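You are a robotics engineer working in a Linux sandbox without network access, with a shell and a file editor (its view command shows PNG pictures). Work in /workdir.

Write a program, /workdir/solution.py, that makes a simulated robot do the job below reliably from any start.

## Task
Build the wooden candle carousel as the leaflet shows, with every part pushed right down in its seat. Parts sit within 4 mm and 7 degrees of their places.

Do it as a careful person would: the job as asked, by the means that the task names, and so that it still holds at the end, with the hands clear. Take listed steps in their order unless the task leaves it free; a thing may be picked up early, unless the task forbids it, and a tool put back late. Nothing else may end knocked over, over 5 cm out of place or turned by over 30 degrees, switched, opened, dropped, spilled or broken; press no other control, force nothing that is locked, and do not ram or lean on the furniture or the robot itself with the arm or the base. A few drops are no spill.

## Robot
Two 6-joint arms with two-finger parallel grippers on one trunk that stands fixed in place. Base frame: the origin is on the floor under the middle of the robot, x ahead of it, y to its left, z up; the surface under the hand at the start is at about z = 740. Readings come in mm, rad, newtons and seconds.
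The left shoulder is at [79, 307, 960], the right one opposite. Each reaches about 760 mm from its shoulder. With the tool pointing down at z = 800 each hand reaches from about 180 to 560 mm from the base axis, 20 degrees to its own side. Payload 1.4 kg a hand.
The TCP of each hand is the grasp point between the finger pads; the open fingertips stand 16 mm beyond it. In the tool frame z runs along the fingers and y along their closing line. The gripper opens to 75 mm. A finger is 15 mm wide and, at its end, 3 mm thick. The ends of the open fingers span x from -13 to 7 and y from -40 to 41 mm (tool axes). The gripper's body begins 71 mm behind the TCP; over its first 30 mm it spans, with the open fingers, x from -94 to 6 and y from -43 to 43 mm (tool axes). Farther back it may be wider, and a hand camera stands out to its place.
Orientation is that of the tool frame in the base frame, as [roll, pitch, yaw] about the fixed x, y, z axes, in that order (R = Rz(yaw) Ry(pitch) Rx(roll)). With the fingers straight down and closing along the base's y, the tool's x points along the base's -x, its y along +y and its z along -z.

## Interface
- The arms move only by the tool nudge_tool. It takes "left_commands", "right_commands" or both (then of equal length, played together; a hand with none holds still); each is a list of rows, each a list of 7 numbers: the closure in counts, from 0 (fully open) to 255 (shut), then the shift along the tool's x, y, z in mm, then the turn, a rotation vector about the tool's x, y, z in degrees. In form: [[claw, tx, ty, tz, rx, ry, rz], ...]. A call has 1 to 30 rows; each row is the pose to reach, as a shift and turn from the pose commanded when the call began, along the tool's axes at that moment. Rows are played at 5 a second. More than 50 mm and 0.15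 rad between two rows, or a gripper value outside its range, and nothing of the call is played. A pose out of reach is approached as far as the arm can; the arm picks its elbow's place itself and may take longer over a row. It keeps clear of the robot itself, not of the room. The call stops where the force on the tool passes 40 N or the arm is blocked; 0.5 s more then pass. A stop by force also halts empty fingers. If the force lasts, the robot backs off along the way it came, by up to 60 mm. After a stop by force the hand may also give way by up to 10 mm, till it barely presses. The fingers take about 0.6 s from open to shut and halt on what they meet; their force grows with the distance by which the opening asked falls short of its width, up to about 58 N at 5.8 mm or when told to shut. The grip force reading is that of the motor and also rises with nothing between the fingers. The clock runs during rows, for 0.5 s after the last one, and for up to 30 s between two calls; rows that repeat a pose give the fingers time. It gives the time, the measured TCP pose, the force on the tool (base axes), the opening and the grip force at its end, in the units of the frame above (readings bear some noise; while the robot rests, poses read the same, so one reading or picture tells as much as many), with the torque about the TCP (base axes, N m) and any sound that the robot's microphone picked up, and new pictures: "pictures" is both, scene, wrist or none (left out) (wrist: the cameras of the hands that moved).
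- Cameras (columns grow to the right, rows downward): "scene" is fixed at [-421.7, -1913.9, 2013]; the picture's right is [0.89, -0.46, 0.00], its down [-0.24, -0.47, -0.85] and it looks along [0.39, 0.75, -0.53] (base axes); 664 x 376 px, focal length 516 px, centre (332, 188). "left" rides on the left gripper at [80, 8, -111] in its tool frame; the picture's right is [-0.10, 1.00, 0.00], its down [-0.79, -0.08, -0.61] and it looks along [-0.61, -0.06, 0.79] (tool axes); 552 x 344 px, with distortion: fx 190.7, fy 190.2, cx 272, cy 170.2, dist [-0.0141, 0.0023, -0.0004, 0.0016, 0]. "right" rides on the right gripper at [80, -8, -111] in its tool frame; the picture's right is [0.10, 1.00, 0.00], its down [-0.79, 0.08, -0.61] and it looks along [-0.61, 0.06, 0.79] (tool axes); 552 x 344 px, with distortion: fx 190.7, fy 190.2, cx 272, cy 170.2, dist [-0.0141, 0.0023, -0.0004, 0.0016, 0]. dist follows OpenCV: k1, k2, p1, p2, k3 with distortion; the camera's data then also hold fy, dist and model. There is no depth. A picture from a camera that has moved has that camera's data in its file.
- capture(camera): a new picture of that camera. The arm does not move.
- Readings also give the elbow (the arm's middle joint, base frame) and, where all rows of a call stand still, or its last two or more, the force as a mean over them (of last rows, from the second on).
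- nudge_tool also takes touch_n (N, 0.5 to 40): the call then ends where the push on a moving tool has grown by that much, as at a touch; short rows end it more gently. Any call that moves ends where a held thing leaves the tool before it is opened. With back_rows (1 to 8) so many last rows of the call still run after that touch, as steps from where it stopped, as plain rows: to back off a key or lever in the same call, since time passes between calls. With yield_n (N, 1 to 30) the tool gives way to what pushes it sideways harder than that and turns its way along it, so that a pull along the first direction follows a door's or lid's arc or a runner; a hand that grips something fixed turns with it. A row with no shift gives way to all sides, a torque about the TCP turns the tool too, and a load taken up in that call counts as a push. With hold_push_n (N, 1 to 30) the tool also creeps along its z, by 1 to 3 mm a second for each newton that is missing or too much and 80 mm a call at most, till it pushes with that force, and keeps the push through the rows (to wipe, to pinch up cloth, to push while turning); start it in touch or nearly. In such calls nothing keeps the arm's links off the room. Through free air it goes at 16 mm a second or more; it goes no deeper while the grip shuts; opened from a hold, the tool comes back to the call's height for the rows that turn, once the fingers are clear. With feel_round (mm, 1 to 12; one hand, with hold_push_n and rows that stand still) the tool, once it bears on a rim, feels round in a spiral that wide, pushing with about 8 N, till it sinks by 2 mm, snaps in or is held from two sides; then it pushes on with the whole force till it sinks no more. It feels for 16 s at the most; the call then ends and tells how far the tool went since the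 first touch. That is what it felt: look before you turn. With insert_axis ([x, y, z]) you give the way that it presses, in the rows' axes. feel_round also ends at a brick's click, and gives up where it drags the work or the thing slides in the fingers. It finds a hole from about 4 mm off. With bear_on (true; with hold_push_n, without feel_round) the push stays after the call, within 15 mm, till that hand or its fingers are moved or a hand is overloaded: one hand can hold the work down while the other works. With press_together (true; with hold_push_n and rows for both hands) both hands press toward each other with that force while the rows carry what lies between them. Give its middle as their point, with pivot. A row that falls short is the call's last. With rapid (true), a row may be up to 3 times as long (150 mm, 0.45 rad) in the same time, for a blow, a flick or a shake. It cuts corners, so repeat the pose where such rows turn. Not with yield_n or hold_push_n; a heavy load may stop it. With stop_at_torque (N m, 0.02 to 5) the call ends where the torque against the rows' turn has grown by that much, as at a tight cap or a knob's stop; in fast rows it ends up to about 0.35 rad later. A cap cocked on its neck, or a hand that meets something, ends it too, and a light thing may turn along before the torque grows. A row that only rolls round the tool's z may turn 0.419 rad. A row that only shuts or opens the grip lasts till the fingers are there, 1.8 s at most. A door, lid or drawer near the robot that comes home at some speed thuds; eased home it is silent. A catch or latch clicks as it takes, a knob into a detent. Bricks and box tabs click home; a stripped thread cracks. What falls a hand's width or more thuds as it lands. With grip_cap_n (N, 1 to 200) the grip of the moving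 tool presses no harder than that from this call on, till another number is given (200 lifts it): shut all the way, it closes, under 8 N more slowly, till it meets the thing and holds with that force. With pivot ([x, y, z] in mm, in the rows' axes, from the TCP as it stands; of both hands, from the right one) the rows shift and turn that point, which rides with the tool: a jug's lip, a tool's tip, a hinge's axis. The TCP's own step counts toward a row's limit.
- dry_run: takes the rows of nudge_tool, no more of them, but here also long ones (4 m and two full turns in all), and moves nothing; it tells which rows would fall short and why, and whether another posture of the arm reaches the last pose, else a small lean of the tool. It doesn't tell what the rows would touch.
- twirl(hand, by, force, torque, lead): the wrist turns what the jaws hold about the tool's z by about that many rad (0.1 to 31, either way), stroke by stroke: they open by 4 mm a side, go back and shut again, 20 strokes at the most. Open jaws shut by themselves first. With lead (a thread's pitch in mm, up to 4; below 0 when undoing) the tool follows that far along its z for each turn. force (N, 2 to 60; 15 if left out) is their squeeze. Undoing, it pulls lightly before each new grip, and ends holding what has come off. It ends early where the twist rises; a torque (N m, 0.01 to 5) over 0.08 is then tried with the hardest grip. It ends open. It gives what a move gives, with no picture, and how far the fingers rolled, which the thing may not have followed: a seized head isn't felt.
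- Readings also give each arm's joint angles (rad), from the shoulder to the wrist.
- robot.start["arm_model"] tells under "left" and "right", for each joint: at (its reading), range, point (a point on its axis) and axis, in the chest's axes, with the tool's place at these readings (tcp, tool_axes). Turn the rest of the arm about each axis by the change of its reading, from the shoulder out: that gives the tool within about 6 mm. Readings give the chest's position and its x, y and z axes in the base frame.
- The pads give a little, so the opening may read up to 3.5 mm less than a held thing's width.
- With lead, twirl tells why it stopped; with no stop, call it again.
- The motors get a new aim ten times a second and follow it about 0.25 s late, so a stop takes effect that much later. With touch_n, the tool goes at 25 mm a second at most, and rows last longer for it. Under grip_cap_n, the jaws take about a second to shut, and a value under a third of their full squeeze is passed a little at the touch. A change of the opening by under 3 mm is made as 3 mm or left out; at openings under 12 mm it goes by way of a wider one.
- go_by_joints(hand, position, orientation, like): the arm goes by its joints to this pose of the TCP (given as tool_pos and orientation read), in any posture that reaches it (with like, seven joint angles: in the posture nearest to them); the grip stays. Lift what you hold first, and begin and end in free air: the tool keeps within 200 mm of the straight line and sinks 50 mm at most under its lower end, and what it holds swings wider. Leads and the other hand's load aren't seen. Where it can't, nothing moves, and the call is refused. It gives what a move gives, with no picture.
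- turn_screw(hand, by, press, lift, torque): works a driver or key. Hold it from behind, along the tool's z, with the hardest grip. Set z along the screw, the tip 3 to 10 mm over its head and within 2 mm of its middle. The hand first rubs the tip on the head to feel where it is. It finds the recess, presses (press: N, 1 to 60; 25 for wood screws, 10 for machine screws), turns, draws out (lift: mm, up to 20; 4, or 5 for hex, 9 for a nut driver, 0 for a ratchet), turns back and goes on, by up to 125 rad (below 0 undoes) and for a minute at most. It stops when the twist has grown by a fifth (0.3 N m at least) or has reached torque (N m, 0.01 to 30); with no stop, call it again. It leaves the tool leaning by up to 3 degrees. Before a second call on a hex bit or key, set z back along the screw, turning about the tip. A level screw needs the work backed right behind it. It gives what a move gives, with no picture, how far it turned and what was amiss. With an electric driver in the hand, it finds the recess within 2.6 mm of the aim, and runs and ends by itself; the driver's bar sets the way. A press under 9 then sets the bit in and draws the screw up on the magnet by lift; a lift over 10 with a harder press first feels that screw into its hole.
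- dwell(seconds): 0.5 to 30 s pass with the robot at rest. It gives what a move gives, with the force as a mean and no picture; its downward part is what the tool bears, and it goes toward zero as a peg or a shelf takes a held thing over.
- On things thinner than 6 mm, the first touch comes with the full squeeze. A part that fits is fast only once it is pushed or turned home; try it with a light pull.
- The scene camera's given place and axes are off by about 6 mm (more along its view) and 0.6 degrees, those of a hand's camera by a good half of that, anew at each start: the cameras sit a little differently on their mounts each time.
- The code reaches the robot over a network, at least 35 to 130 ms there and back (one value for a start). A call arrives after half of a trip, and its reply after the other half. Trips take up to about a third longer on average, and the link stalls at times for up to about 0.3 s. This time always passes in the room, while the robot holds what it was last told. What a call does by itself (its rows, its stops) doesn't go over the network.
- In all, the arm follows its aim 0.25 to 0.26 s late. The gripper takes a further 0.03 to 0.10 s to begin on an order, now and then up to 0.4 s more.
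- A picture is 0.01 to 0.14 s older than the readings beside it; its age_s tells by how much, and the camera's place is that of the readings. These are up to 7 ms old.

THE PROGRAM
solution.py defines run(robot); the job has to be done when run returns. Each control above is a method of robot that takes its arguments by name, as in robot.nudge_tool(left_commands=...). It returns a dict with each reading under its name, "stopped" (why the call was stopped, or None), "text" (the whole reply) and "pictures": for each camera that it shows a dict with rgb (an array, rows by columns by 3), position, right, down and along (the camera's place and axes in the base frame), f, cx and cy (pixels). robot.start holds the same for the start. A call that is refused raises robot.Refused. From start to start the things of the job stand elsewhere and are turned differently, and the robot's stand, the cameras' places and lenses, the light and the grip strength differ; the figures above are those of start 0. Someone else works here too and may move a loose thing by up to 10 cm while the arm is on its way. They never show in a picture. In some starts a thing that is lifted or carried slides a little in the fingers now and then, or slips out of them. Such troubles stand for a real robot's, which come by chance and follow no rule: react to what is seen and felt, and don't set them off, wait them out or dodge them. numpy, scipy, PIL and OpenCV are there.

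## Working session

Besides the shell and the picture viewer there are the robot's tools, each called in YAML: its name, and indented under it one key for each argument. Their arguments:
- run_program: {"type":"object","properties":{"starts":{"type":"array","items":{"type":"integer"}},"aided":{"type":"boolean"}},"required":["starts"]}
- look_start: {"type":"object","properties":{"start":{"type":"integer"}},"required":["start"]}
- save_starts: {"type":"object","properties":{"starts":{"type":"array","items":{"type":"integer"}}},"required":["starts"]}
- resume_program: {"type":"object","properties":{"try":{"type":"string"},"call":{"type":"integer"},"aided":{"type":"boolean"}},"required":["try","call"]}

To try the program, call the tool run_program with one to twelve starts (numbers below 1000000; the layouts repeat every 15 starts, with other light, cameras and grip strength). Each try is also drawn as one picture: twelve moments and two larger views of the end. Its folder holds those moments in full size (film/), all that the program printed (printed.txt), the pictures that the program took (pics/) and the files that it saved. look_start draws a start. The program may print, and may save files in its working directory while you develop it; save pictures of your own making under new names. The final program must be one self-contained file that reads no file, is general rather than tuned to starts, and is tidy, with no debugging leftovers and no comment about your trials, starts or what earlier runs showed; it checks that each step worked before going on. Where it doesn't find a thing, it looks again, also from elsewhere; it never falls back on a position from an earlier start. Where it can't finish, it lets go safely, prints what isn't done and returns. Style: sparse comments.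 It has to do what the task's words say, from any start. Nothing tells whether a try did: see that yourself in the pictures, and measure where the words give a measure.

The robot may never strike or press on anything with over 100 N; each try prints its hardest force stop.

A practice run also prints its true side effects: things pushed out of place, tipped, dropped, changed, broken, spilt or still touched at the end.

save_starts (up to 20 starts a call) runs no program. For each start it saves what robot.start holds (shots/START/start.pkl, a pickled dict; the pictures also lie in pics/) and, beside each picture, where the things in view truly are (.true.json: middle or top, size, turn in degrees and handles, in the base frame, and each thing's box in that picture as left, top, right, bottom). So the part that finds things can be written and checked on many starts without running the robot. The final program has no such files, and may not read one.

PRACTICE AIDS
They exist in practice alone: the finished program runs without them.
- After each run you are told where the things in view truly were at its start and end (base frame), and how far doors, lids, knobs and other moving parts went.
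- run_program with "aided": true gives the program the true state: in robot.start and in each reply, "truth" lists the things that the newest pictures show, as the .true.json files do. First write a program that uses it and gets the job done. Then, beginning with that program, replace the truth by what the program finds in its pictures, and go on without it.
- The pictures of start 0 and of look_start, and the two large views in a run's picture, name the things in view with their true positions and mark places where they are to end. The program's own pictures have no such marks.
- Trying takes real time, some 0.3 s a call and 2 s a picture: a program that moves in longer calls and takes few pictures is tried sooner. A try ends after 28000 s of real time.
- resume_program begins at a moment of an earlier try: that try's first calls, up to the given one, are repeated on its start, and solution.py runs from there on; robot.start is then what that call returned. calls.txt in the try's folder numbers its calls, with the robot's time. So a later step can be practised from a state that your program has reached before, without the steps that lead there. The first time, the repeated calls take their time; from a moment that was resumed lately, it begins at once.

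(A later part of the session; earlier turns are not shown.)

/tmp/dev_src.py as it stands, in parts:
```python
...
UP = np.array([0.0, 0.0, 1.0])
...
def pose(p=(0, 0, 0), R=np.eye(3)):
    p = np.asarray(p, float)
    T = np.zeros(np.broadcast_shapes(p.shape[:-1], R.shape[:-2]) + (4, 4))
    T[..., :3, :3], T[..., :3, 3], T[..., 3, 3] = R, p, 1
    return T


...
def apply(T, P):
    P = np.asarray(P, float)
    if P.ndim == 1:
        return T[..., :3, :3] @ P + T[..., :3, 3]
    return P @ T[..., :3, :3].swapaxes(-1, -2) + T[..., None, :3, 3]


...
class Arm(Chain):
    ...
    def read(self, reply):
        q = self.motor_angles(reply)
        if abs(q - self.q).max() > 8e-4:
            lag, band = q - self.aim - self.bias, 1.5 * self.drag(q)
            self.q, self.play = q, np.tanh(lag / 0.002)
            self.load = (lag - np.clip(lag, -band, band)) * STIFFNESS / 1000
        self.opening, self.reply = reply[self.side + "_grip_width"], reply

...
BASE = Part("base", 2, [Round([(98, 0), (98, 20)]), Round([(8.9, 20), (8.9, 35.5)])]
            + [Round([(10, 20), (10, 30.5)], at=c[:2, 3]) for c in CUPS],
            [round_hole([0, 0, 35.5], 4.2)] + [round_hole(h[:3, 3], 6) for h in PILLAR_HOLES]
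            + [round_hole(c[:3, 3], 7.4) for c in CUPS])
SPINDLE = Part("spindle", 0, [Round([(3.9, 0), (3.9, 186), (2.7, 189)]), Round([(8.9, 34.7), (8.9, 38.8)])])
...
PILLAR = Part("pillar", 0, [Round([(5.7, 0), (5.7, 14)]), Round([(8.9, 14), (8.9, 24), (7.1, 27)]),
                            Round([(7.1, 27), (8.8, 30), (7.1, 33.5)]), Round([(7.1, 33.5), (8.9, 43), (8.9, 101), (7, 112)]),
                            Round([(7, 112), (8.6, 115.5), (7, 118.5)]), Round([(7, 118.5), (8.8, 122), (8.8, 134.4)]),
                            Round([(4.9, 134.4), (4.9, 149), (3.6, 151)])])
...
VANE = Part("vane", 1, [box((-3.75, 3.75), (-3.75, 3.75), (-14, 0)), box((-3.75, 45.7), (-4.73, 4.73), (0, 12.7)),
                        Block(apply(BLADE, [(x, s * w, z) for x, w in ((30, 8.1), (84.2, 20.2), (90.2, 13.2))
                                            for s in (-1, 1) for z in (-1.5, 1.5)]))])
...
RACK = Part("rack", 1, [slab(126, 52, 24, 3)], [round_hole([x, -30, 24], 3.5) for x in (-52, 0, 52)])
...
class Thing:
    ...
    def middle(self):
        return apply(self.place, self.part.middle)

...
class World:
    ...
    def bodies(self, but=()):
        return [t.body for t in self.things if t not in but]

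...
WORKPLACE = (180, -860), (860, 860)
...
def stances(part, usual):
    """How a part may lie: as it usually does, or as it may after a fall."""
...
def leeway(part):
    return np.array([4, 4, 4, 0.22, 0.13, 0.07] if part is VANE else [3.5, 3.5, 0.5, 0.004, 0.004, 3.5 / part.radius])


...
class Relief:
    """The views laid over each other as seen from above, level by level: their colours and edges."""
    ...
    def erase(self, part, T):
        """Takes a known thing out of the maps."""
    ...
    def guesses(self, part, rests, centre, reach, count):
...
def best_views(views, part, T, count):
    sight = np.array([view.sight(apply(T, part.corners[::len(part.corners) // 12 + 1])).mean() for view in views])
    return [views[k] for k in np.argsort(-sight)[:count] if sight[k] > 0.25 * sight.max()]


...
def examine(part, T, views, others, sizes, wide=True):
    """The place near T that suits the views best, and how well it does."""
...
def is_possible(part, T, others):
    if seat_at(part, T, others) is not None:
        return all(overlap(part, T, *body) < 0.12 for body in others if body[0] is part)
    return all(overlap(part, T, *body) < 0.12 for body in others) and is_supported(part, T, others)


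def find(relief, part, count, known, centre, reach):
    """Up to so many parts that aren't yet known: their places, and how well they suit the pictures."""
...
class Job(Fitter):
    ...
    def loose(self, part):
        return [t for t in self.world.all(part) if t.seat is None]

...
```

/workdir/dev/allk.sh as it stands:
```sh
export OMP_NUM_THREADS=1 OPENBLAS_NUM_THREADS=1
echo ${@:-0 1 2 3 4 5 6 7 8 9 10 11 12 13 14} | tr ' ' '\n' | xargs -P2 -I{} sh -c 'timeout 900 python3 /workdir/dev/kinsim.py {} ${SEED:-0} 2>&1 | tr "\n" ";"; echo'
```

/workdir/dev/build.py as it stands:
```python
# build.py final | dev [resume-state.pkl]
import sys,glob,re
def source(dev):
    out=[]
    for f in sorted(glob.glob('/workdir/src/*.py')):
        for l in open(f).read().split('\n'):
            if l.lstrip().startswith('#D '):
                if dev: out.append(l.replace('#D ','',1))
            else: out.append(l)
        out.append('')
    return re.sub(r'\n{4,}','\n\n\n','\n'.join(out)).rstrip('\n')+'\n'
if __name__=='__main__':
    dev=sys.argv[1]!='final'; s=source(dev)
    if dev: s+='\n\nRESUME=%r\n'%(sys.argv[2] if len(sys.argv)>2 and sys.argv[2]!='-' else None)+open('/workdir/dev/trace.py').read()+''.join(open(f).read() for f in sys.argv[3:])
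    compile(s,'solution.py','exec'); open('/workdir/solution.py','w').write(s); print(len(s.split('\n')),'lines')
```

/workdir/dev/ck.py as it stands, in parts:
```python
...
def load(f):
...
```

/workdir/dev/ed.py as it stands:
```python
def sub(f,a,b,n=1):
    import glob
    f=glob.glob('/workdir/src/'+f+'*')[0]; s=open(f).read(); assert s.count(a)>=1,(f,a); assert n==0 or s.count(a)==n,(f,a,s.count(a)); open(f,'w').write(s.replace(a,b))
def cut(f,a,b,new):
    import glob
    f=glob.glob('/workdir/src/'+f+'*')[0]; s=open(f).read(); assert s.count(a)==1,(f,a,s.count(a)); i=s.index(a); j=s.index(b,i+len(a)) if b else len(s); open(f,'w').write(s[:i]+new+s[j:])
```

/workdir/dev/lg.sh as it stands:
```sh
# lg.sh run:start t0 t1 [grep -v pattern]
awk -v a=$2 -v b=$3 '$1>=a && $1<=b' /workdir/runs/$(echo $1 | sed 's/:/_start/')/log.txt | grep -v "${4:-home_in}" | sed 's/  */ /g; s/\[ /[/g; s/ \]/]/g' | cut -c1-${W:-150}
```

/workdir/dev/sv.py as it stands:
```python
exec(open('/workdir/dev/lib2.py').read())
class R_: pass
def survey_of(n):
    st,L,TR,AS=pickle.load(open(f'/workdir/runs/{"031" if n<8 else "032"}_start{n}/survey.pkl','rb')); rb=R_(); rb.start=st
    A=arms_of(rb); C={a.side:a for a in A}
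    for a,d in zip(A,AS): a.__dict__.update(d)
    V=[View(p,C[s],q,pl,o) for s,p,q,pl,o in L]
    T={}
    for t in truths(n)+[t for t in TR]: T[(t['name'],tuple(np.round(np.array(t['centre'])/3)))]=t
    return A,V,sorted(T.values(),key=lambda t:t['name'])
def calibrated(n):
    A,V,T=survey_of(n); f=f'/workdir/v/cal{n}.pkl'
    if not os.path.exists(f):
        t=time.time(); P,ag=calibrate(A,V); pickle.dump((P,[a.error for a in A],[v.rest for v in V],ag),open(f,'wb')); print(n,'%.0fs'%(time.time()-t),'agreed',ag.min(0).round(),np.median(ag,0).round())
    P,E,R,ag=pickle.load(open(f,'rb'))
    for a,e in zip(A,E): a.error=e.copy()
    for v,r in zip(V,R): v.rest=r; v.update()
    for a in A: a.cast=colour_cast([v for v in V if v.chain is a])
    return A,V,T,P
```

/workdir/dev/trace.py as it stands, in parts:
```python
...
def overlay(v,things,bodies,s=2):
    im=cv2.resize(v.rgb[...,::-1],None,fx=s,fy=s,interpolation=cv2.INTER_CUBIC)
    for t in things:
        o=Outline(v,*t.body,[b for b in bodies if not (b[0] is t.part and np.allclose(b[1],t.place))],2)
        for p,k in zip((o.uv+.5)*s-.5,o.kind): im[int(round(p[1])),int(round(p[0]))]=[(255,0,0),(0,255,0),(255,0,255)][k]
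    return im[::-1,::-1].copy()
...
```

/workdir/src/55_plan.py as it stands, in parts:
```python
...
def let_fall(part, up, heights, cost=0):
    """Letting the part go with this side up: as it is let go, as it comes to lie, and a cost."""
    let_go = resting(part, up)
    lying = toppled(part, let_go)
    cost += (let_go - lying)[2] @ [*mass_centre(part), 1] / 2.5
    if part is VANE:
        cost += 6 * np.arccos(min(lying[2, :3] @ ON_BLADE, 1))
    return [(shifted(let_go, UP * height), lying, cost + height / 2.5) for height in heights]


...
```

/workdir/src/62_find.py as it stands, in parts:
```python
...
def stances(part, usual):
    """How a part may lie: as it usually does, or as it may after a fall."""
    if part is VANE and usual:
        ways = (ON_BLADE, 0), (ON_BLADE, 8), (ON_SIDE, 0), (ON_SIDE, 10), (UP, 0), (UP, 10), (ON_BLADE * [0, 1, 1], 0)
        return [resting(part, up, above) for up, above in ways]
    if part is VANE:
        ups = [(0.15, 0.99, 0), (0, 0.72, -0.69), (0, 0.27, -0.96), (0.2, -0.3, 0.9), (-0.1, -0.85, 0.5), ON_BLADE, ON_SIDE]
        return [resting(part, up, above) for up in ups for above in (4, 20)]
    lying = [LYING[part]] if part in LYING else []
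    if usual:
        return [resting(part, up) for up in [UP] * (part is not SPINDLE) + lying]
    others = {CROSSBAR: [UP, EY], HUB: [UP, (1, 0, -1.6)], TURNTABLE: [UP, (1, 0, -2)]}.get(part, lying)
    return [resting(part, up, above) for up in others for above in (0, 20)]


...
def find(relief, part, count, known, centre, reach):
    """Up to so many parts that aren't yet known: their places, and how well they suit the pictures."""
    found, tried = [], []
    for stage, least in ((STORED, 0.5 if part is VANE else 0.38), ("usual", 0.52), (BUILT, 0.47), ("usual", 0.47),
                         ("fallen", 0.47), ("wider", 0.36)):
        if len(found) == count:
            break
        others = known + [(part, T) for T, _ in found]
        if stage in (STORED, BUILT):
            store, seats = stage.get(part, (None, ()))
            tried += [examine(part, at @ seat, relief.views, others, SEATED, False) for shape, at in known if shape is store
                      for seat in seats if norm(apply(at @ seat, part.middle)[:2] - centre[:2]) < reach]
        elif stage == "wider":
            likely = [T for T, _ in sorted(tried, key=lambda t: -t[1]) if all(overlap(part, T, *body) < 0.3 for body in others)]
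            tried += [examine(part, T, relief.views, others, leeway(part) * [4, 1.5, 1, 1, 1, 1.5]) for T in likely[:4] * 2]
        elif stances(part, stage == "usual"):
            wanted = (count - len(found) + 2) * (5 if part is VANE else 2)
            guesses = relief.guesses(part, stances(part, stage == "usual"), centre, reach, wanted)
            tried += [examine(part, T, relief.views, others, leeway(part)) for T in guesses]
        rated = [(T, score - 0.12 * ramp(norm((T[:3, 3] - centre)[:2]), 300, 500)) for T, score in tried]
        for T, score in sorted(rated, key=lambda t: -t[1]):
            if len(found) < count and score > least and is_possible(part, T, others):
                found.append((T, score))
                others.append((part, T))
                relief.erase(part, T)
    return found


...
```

```bash
cd /workdir && sed -i 's/cost += 6 \* np.arccos(min(lying/cost += 9 * np.arccos(min(lying/' src/55_plan.py && cat dev/t_find.py; cat dev/trace.py; W=120 sh dev/lg.sh 034:5 1060 1220 'home_in\|homed\|  seen' | tail -22
```

```text
exec(open('/workdir/dev/sv.py').read())
NAMES['red candle']=CANDLE
def gauge(known,T):
    a=np.array([apply(pl,p.middle)[:2] for p,pl in known if p in(BASE,HUB,TURNTABLE,CROSSBAR)]); b=np.array([next(t['centre'][:2] for t in T if NAMES.get(t['name']) is p) for p,pl in known if p in(BASE,HUB,TURNTABLE,CROSSBAR)])
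    za,zb=(a-a.mean(0))@[1,1j],(b-b.mean(0))@[1,1j]; return pose([*b.mean(0),0])@turn(UP,np.angle((zb*za.conj()).sum()))@pose([*-a.mean(0),0])
def report(known,scores,T):
    G=gauge(known,T); out=f'g{np.arctan2(G[1,0],G[0,0])/DEG:.1f}'; last=None
    for (part,pl),s in zip(known,scores):
        if part is not last: out+=f' {part.name[:3]}'+' MISSING'*(KIT[part]-sum(p is part for p,_ in known)); last=part
        pl=G@pl; m=apply(pl,part.middle); tt=[t for t in T if NAMES.get(t['name']) is part]; out+=f' {100*s:.0f}'
        if tt and part is not CANDLE:
            t=min(tt,key=lambda t:norm(m-t['centre'])); e=m-t['centre']
            dy=wrap((np.arctan2(pl[1,0],pl[0,0])-t['yaw']*DEG)*part.turns)/DEG if part in(VANE,BASE,CROSSBAR) else 0; dt=np.arccos(pl[2,2])/DEG-t['tilt']
            if norm(e)>6 or abs(dy)>8 or abs(dt)>8: out+=f'[BAD {m.round()} e{e.round()} y{dy:.0f} t{dt:.0f}]'
    return out+''.join(' NO '+p.name for p in KIT if all(q is not p for q,_ in known))
if __name__=='__main__':
  for n in map(int,sys.argv[1:]):
    A,V,T,P=calibrated(n); t0=time.time(); T=truths(n)+T
    F=find_kit(V,[],KIT); known=[(p,pl) for p,pl,s in F]; S=[s for *_,s in F]; t1=time.time(); C=find_clutter(V,known)
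    import resource
    print(n,report(known,S,T),'%.0fs %.0fs'%(t1-t0,time.time()-t1),len(C),resource.getrusage(0).ru_maxrss>>10,'MB',flush=True); pickle.dump([(p.name,T) for p,T in known],open(f'v/found{n}.pkl','wb')); pickle.dump(C,open(f'v/clutter{n}.pkl','wb'))
import sys,os,pickle,time,traceback,resource
np.set_printoptions(suppress=True,linewidth=200,precision=1)
JOB=None; LAST=[None]; T0=time.time(); LOG=open(globals().get('LOGNAME','log.txt'),'a',buffering=1); COUNT=collections.Counter()
def now(): return max(a.reply['time'] for a in JOB.arms) if JOB else 0
def note(*a): COUNT['trouble']+=a[0]=='TROUBLE'; print('%6.1f'%now(),*[round(x,2) if isinstance(x,(float,np.floating)) else x for x in a],file=LOG)
def show(p,t):
    if not p.arm: return 'none'
    ti=lambda T:f'{np.arccos(min(-T[2,2],1))/DEG:.0f}'
    return f'{p.arm.side} c{p.cost:.1f} w{p.width:.0f} at {p.grasp[:3,3].round()} tilt {ti(t.place@p.grasp)}->{ti(p.goal@p.grasp)} from {t.place[:3,3].round()} to {p.goal[:3,3].round()}'
def overlay(v,things,bodies,s=2):
    im=cv2.resize(v.rgb[...,::-1],None,fx=s,fy=s,interpolation=cv2.INTER_CUBIC)
    for t in things:
        o=Outline(v,*t.body,[b for b in bodies if not (b[0] is t.part and np.allclose(b[1],t.place))],2)
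        for p,k in zip((o.uv+.5)*s-.5,o.kind): im[int(round(p[1])),int(round(p[0]))]=[(255,0,0),(0,255,0),(255,0,255)][k]
    return im[::-1,::-1].copy()
def state(job):
    w=job.world; ix=lambda h:None if h is None else h.side if isinstance(h,Arm) else w.things.index(h)
    return dict(span=w.span,P=w.P.copy(),clutter=w.clutter,postures=w.postures,time=now(),job={k:v for k,v in job.__dict__.items() if k not in('arms','world')},
        arms=[{k:copy.copy(getattr(a,k)) for k in('error','cast','q','aim','play','bias','load','claw','opening')} for a in w.arms],
        things=[(t.part.name,ix(t.holder),{k:v for k,v in t.__dict__.items() if k not in('part','holder')}) for t in w.things])
def restore(job,D):
    job.world=w=World(job.arms,D['P']); w.clutter=D['clutter']; w.span=D['span']; w.postures=D['postures']; parts={p.name:p for p in KIT}; job.__dict__.update(D['job'])
    for a,d in zip(job.arms,D['arms']): a.__dict__.update(d)
    for n,h,d in D['things']: w.things.append(Thing(parts[n],None,None,0)); w.things[-1].__dict__.update(d)
    for t,(n,h,d) in zip(w.things,D['things']): t.holder=None if h is None else job.arms[SIDES.index(h)] if isinstance(h,str) else w.things[h]
def seen(self,views,scores):
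    COUNT['seen']+=1; n=COUNT['seen']
    note('    see#%d'%n,'v'+','.join(str(getattr(v,'number','')) for v in views),' '.join(f'{t.part.name[:4]}{"*" if isinstance(t.holder,Arm) else ""} {s:.2f}' for t,s in scores.items()))
    for v,tag in zip(views[::-1],'sh'):
        v.update(); cv2.imwrite(tag+'%04d.jpg'%n,overlay(v,list(scores),self.world.bodies()),[1,88])
def where(self,tag,T,point=ORIGIN):
    thing,a=self.thing,self.arm; d=apply(thing.place,point)-apply(T,point)
    side=unit(a.place[:3,1]*[1,1,0]); d=np.array([np.cross(side,UP),side,UP])@d
    x=['Fz',round(np.linalg.lstsq(a.jacobian(a.q)[:3].T/(STIFFNESS*DRAG)[:,None],(a.q-a.aim-a.bias)/DRAG,rcond=None)[0][2],1),'w',a.opening]
    note(tag,d,offset(thing.place,T)[3:]/DEG,*x)
def checkpoint(self):
    L=eval(open('/workdir/dev/limits').read()) if hasattr(self.arms[0].robot,'capture') else dict(trouble=40)
    COUNT.setdefault('t0',now()); step=self.next_step()
    if COUNT['trouble']>L['trouble'] or now()-COUNT['t0']>L.get('sim',1e9) or time.time()-T0>L.get('real',1e9) or (step and step.part.name==L.get('until')):
        self.finish=lambda:None; raise SystemExit
Watcher.seen=seen; Fitting.where=where; Job.checkpoint=checkpoint
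_view=Arm.view
def view_(self):
    v=_view(self); COUNT['view']+=1; v.number=COUNT['view']
    if JOB.world is not None:
        D=state(JOB); D['P']=D['P'].astype(np.float32); D['clutter']=None
        pickle.dump((D,self.side,dict(rgb=cv2.imencode('.png',v.rgb)[1],f=v.lens[0],fy=v.lens[1],cx=v.lens[2],cy=v.lens[3],dist=v.dist),LAST[0]),open('v%04d.pkl'%v.number,'wb'))
    return v
Arm.view=view_
_read=Arm.read
def read_(self,reply):
    _read(self,reply); odd=[l for l in reply.get('text','').split('\n') if not l.startswith(('left','right','time','chest','truth','stops so far')) and l.strip()]
    if odd and self.side=='right' and self.other: note('REPLY',str(odd)[:300])
Arm.read=read_
SENDS=open('sends.txt' if 'LOGNAME' not in globals() else '/dev/null','w',buffering=1)
_send=Arm.send
def send_(self,aims,claws=None,**o):
    q0,a0=self.q,self.aim
    try: _send(self,aims,claws,**o)
    finally: print(self.sign,round(now(),1),len(aims),sys._getframe(1).f_code.co_name,*np.r_[q0,a0,aims[-1],self.q,self.bias].round(5),*self.reply.get(self.side+'_force',[0]*3),file=SENDS)
Arm.send=send_
_way=Room.way
def way_(self,start,goal,opening,held,m):
    t=time.process_time(); r=_way(self,start,goal,opening,held,m)
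    if r is None:
        Q=np.array([start,goal]); T=self.arm.hand(Q); note("NOWAY",m,self.arm.side,T[:,:3,3].ravel().round(),'f',self.fingers(T,opening),'b',self.body(T),'l',self.links(Q),'h',held and self.load(held.part,T@held.local),'slack',100*self.arm.ik(self.arm.fk(Q))[1])
        COUNT['noway']+=1; pickle.dump((state(JOB),self.arm.side,start,goal,opening),open('noway%d.pkl'%COUNT['noway'],'wb'))
    return r
Room.way=way_
def trim(): import ctypes,gc; View.edge_map.cache_clear(); gc.collect(); ctypes.CDLL('libc.so.6').malloc_trim(0)
def locked(f):
    def g(*a,**k):
        import fcntl
        trim()
        while True:
            for n in range(2):
                h=open('/workdir/dev/lock%d'%n)
                try: fcntl.flock(h,fcntl.LOCK_EX|fcntl.LOCK_NB)
                except OSError: h.close(); continue
                try: return f(*a,**k)
                finally: trim(); h.close()
            time.sleep(1)
    return g
calibrate=locked(calibrate); find_kit=locked(find_kit)
_run=run
def run(robot):
    global JOB
    if RESUME:
        st=pickle.load(open(os.path.dirname(RESUME)+'/start.pkl','rb'))
        for k in ('arm_model','chest position'): robot.start[k]=st[k]
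    pickle.dump({k:v for k,v in robot.start.items() if k!='pictures'},open('start.pkl','wb'))
    if hasattr(robot,'capture'):
        class Spy:
            def __getattr__(s,k): return getattr(real,k)
            def capture(s,**k): r=real.capture(**k); LAST[0]=r.get('truth'); return r
        real,robot=robot,Spy()
    _init=Job.__init__
    def init(self,robot):
        global JOB
        _init(self,robot); JOB=self
    Job.__init__=init
    if RESUME:
        def start(self):
            restore(self,pickle.load(open(RESUME,'rb')))
            for a in self.arms:
                if abs(a.motor_angles(robot.start)-a.q).max()>.003: note('resume mismatch',a.side,a.motor_angles(robot.start)-a.q)
        Job.start=start
    try: _run(robot)
    except SystemExit: print('stopped by file')
    except BaseException: note(traceback.format_exc()); print(traceback.format_exc()[-600:])
    note('END cpu %.0f'%time.process_time())
1101.6 seat pillar [324.7 -56.8 745.7] 0.0
1105.7 see#103 v191 base 0.52 pill* 0.39 spin 0.71 turn 0.69 tree 0.70 tree 0.86
1107.4 lookout 5517 47 c4.0 hid 0.0 d268 el40 az90
1111.8 see#104 v192,193 base 0.58 pill* 0.49
1114.6 see#105 v194,195 base 0.56 pill* 0.48
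1120.0 touch [0.4 0.6 0.7] [0.1 -0.1 0.2] Fz 2.0 w 16.6
1121.6 slid [-0.6 -0.2 -4.1] [0.4 0.2 -0.] Fz 0.7 w 16.6
1124.9 see#106 v196,197 base 0.56 pill* 0.50
1124.9 entered? [-0.7 0. -8.9] [0. -0.1 0.1] Fz 1.0 w 16.6
1127.0 pressed [0.5 -0.3 1.2] [-0.1 0.2 -0.2] Fz 10.4 w 16.6
1128.2 see#107 v198,199 base 0.57 pill* 0.51
1128.2 eased [-0.4 0.6 2.] [0.7 -0.1 -0.1] Fz 0.5 w 16.6
1131.0 pressed [1. -1.9 1.1] [-0.6 0.1 0.1] Fz 7.2 w 16.6
1132.3 see#108 v200,201 base 0.55 pill* 0.47
1132.3 eased [-0.5 0.1 1.9] [1.4 0.7 -0.1] Fz -0.5 w 16.6
1136.3 see#109 v202,203 base 0.57 pill 0.41
1136.3 released [0.5 0.6 1.2] [0.8 0.4 -0.2] Fz -5.9 w 34.6
1136.3 ## ck 13 cpu 175 real 2340 rss 229 350
1216.4 ## ck 14 cpu 187 real 2450 rss 223 350
1216.4 direct none
1216.4 fetch left c15.2 w17 at [13. 0. 59.] tilt 7->8 from [524. 359. 749.] to [354. 450. 749.]
1216.4 grasp pillar left c15.2 w17 at [13. 0. 59.] tilt 7->8 from [524. 359. 749.] to [354. 450. 749.]
```

```bash
cd /workdir && export OMP_NUM_THREADS=1 OPENBLAS_NUM_THREADS=1; cat > /tmp/d4.py <<'E'
exec(open('/workdir/dev/ck.py').read())
R='/workdir/runs/034_start5/'
views=[]
for n in range(204,230):
    try: j=load(R+'v%04d.pkl'%n)
    except Exception as e: print(n,e); continue
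    if pickle.load(open(R+'v%04d.pkl'%n,'rb'))[0]['time']<1216: views.append(j.v)
print(len(views))
known=j.world.bodies([t for t in j.loose(PILLAR)])
relief=Relief(views,*WORKPLACE)
for b in known: relief.erase(*b)
g=relief.guesses(PILLAR,stances(PILLAR,True),np.array([480,100,740]),460,10)
for T in list(g)+[t.place for t in j.loose(PILLAR)]:
    T2,s=examine(PILLAR,T,views,known,leeway(PILLAR)); print(apply(T2,PILLAR.middle).round(),T2[:3,2].round(2),round(s,2),is_possible(PILLAR,T2,known))
print([(t.part.name,t.middle.round()) for t in j.world.things if t.part in(RACK,BASE,PILLAR)])
print([(T[:3,3],s) for T,s in find(relief,PILLAR,1,known,np.array([480,100,740]),460)])
ims=[overlay(v,[t for t in j.world.things if t.part in (RACK,BASE,PILLAR)],j.world.bodies(),1) for v in best_views(views,PILLAR,pose([340,0,750]),4)]
cv2.imwrite('/workdir/v/a.png',np.vstack([np.hstack(ims[:2]),np.hstack(ims[2:4])]))
E
python3 /tmp/d4.py | cat
```

```text
21
[462.  64. 815.] [0. 0. 1.] 0.11 False
[459. 165. 815.] [-0. -0.  1.] 0.08 False
[573. 458. 815.] [-0.  0.  1.] 0.17 True
[305.   6. 816.] [ 0. -0.  1.] 0.16 True
[577. 384. 815.] [-0.  0.  1.] 0.16 True
[ 748. -147.  815.] [ 0. -0.  1.] 0.25 True
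[518. 470. 815.] [-0. -0.  1.] 0.12 True
[522. 363. 815.] [ 0. -0.  1.] 0.15 True
[522. 433. 749.] [ 0. -1. -0.] 0.49 True
[ 748. -147.  815.] [ 0. -0.  1.] 0.26 True
[303. 431. 872.] [-1.  -0.1  0. ] 0.02 False
[('base', array([ 323., -134.,  758.])), ('rack', array([440., 118., 751.])), ('pillar', array([327., -58., 822.])), ('pillar', array([286., 429., 872.]))]
[(array([286.2,  17.5, 748.2]), np.float64(0.700024876777607))]
```

View /workdir/v/a.png

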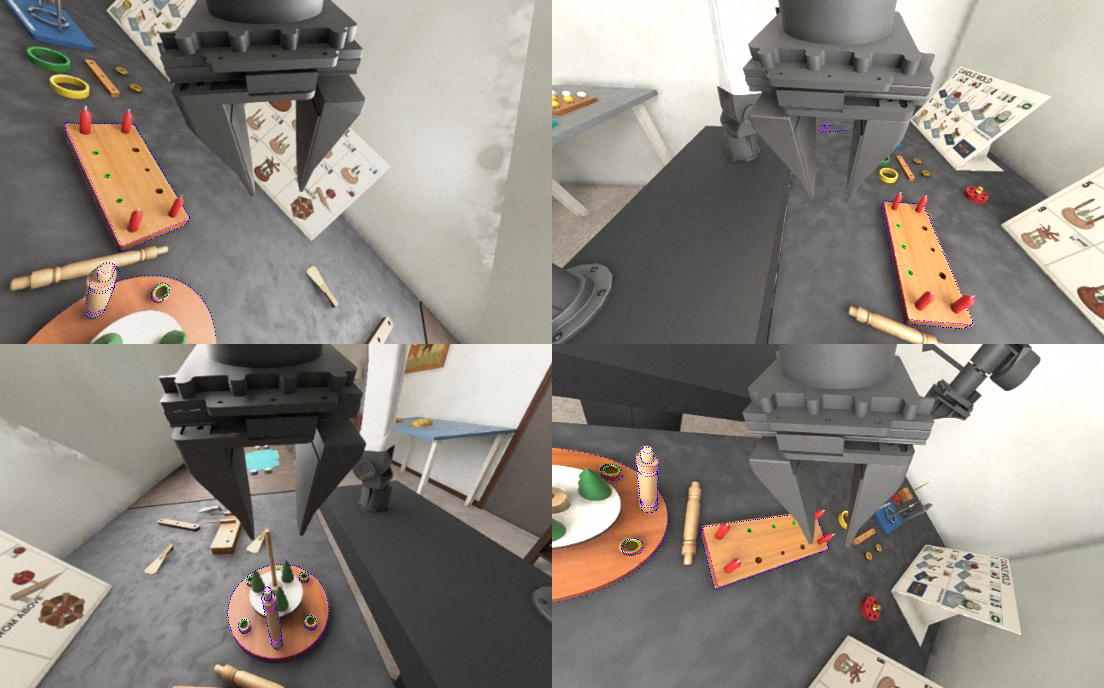

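```bash
cd /workdir && python3 - <<'E'
exec(open('dev/ed.py').read())
sub('62_','[UP] * (part is not SPINDLE) + lying]','[UP] * (part not in (SPINDLE, PILLAR)) + lying]')
cut('62_','''        elif stances(part, stage == "usual"):''','''        rated =''','''        else:
            ways, wanted = stances(part, stage == "usual"), count - len(found) + 2
            for rests in [ways] if part is VANE else [[way] for way in ways]:
                guesses = relief.guesses(part, rests, centre, reach, wanted * (5 if part is VANE else 2))
                tried += [examine(part, T, relief.views, others, leeway(part)) for T in guesses]
''')
E
export OMP_NUM_THREADS=1 OPENBLAS_NUM_THREADS=1; (python3 dev/t_find.py 0 1 2 3 4 5 6 7 > /tmp/f1.txt 2>&1 &) ; python3 dev/t_find.py 8 9 10 11 12 13 14 > /tmp/f2.txt 2>&1; sleep 25; cat /tmp/f1.txt /tmp/f2.txt
```

```text
0 g-1.1 bas 63 rac 68 boa 57 spi 63 pil 60 51 can 73 72 70 68 tur 76 hub 74 tre 63 56 52 cro 69 van 59 54 63 62 59 49 23s 0s 10213 336 MB
1 g-0.5 bas 70 rac 74 boa 69 spi 73 pil 63 62 can 83 80 79 78 tur 77 hub 79 tre 83 78 77 cro 88 van 60 59 76 65 64 61 22s 0s 10030 362 MB
2 g0.2 bas 71 rac 80 boa 72 spi 67 pil 69 65 can 86 81 80 80 tur 82 hub 75 tre 79 71 66 cro 83 van 78 77 70 66 65 64 24s 0s 9360 362 MB
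3 g0.1 bas 69 rac 70 boa 69 spi 64 pil 55 55 can 73 73 71 68 tur 78 hub 62 tre 68 56 55 cro 78 van 76 70 68 66 64 63 23s 0s 11076 375 MB
4 g-0.5 bas 73 rac 70 boa 69 spi 72 pil 61 56 can 77 76 76 74 tur 81 hub 74 tre 77 67 65 cro 63 van 74 69 69 67 62 58 22s 0s 9478 375 MB
5 g-1.3 bas 69 rac 72 boa 57 spi 70 pil 65 57 can 78 76 74 73 tur 78 hub 74 tre 68 64 62 cro 77 van 54 70 67 57 55 49 21s 0s 9978 375 MB
6 g2.2 bas 72 rac 76 boa 71 spi 64 pil 64 62 can 82 82 81 78 tur 81 hub 73 tre 75 74 70 cro 87 van 78 71 68 60 59 58 23s 0s 10860 375 MB
7 g-1.3 bas 69 rac 70 boa 75 spi 64 pil 52 51 can 77 74 70 69 tur 71 hub 71 tre 77 74 54 cro 81 van 72 69 67 66 59 56 23s 0s 9775 375 MB
8 g0.2 bas 73 rac 75 boa 76 spi 74 pil 63 63 can 80 80 76 73 tur 77 hub 75 tre 69 66 65 cro 66 van 68 66 65 62 61 61 23s 0s 10833 349 MB
9 g1.2 bas 73 rac 67 boa 72 spi 56 pil 60 59 can 79 75 74 73 tur 82 hub 75 tre 76 72 66 cro 83 van 79 70 69 67 62 62 23s 0s 12221 381 MB
10 g-0.3 bas 65 rac 73 boa 67 spi 58 pil 59 55 can 78 77 77 75 tur 73 hub 74 tre 82 72 59 cro 68 van 51 69 68 64 56 50 23s 0s 12370 381 MB
11 g-0.8 bas 74 rac 77 boa 62 spi 73 pil 55 50 can 78 76 76 76 tur 78 hub 73 tre 74 73 60 cro 72 van 56 76 76 75 68 66 23s 0s 12326 381 MB
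12 g-0.2 bas 63 rac 61 boa 64 spi 56 pil 52 48 can 72 71 71 66 tur 74 hub 64 tre 72 56 54 cro 61 van 67 59 57 57 54 45 38s 0s 9904 389 MB
13 g-0.2 bas 69 rac 71 boa 71 spi 70 pil 60 58 can 75 75 74 73 tur 76 hub 69 tre 68 59 58 cro 66 van 60 69 63 61 57 50 21s 0s 9951 389 MB
14 g-0.3 bas 71 rac 78 boa 77 spi 65 pil 67 65 can 82 79 79 78 tur 80 hub 78 tre 84 83 67 cro 86 van 76 69 67 65 63 62 23s 0s 10748 389 MB
```

```bash
cd /workdir && export OMP_NUM_THREADS=1 OPENBLAS_NUM_THREADS=1; time M=30 sh dev/allk.sh 2 10 12 14 | cut -c1-170
```

```text
The carousel is built.;2 t 1360 cpu 86 {'trou': 0, 't0': 24.700000000000003, 'spin': 1, 'turn': 1, 'tree': 4, 'pill': 2, 'cand': 4, 'cros': 1, 'hub': 2, 'vane': 10} troub
The carousel is built.;10 t 1449 cpu 100 {'trou': 0, 't0': 0.0, 'spin': 1, 'turn': 1, 'tree': 3, 'pill': 2, 'cand': 4, 'cros': 4, 'hub': 2, 'vane': 13} trouble 0 tight 0;
The carousel is built.;12 t 1436 cpu 88 {'trou': 0, 't0': 24.700000000000006, 'spin': 1, 'turn': 1, 'tree': 4, 'pill': 2, 'cand': 4, 'cros': 2, 'hub': 1, 'vane': 12, 'now
The carousel is built.;14 t 1356 cpu 83 {'trou': 0, 't0': 24.3, 'spin': 1, 'turn': 2, 'tree': 3, 'pill': 2, 'cand': 4, 'cros': 1, 'hub': 2, 'vane': 10} trouble 0 tight 0;
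real	3m5.627s
user	5m54.484s
sys	0m2.370s
```

```bash
cd /workdir && echo "dict(trouble=8,sim=2300,real=4200)" > dev/limits && python3 dev/build.py dev - && cp -r src /tmp/src_035 && df -h /workdir | tail -1 && du -sh runs && free -m
```

```text
3111 lines
/dev/vda        252G  5.8G   76G   8% /
4.0G	runs
               total        used        free      shared  buff/cache   available
Mem:            3984         341        3242          13         646        3642
Swap:              0           0           0
```

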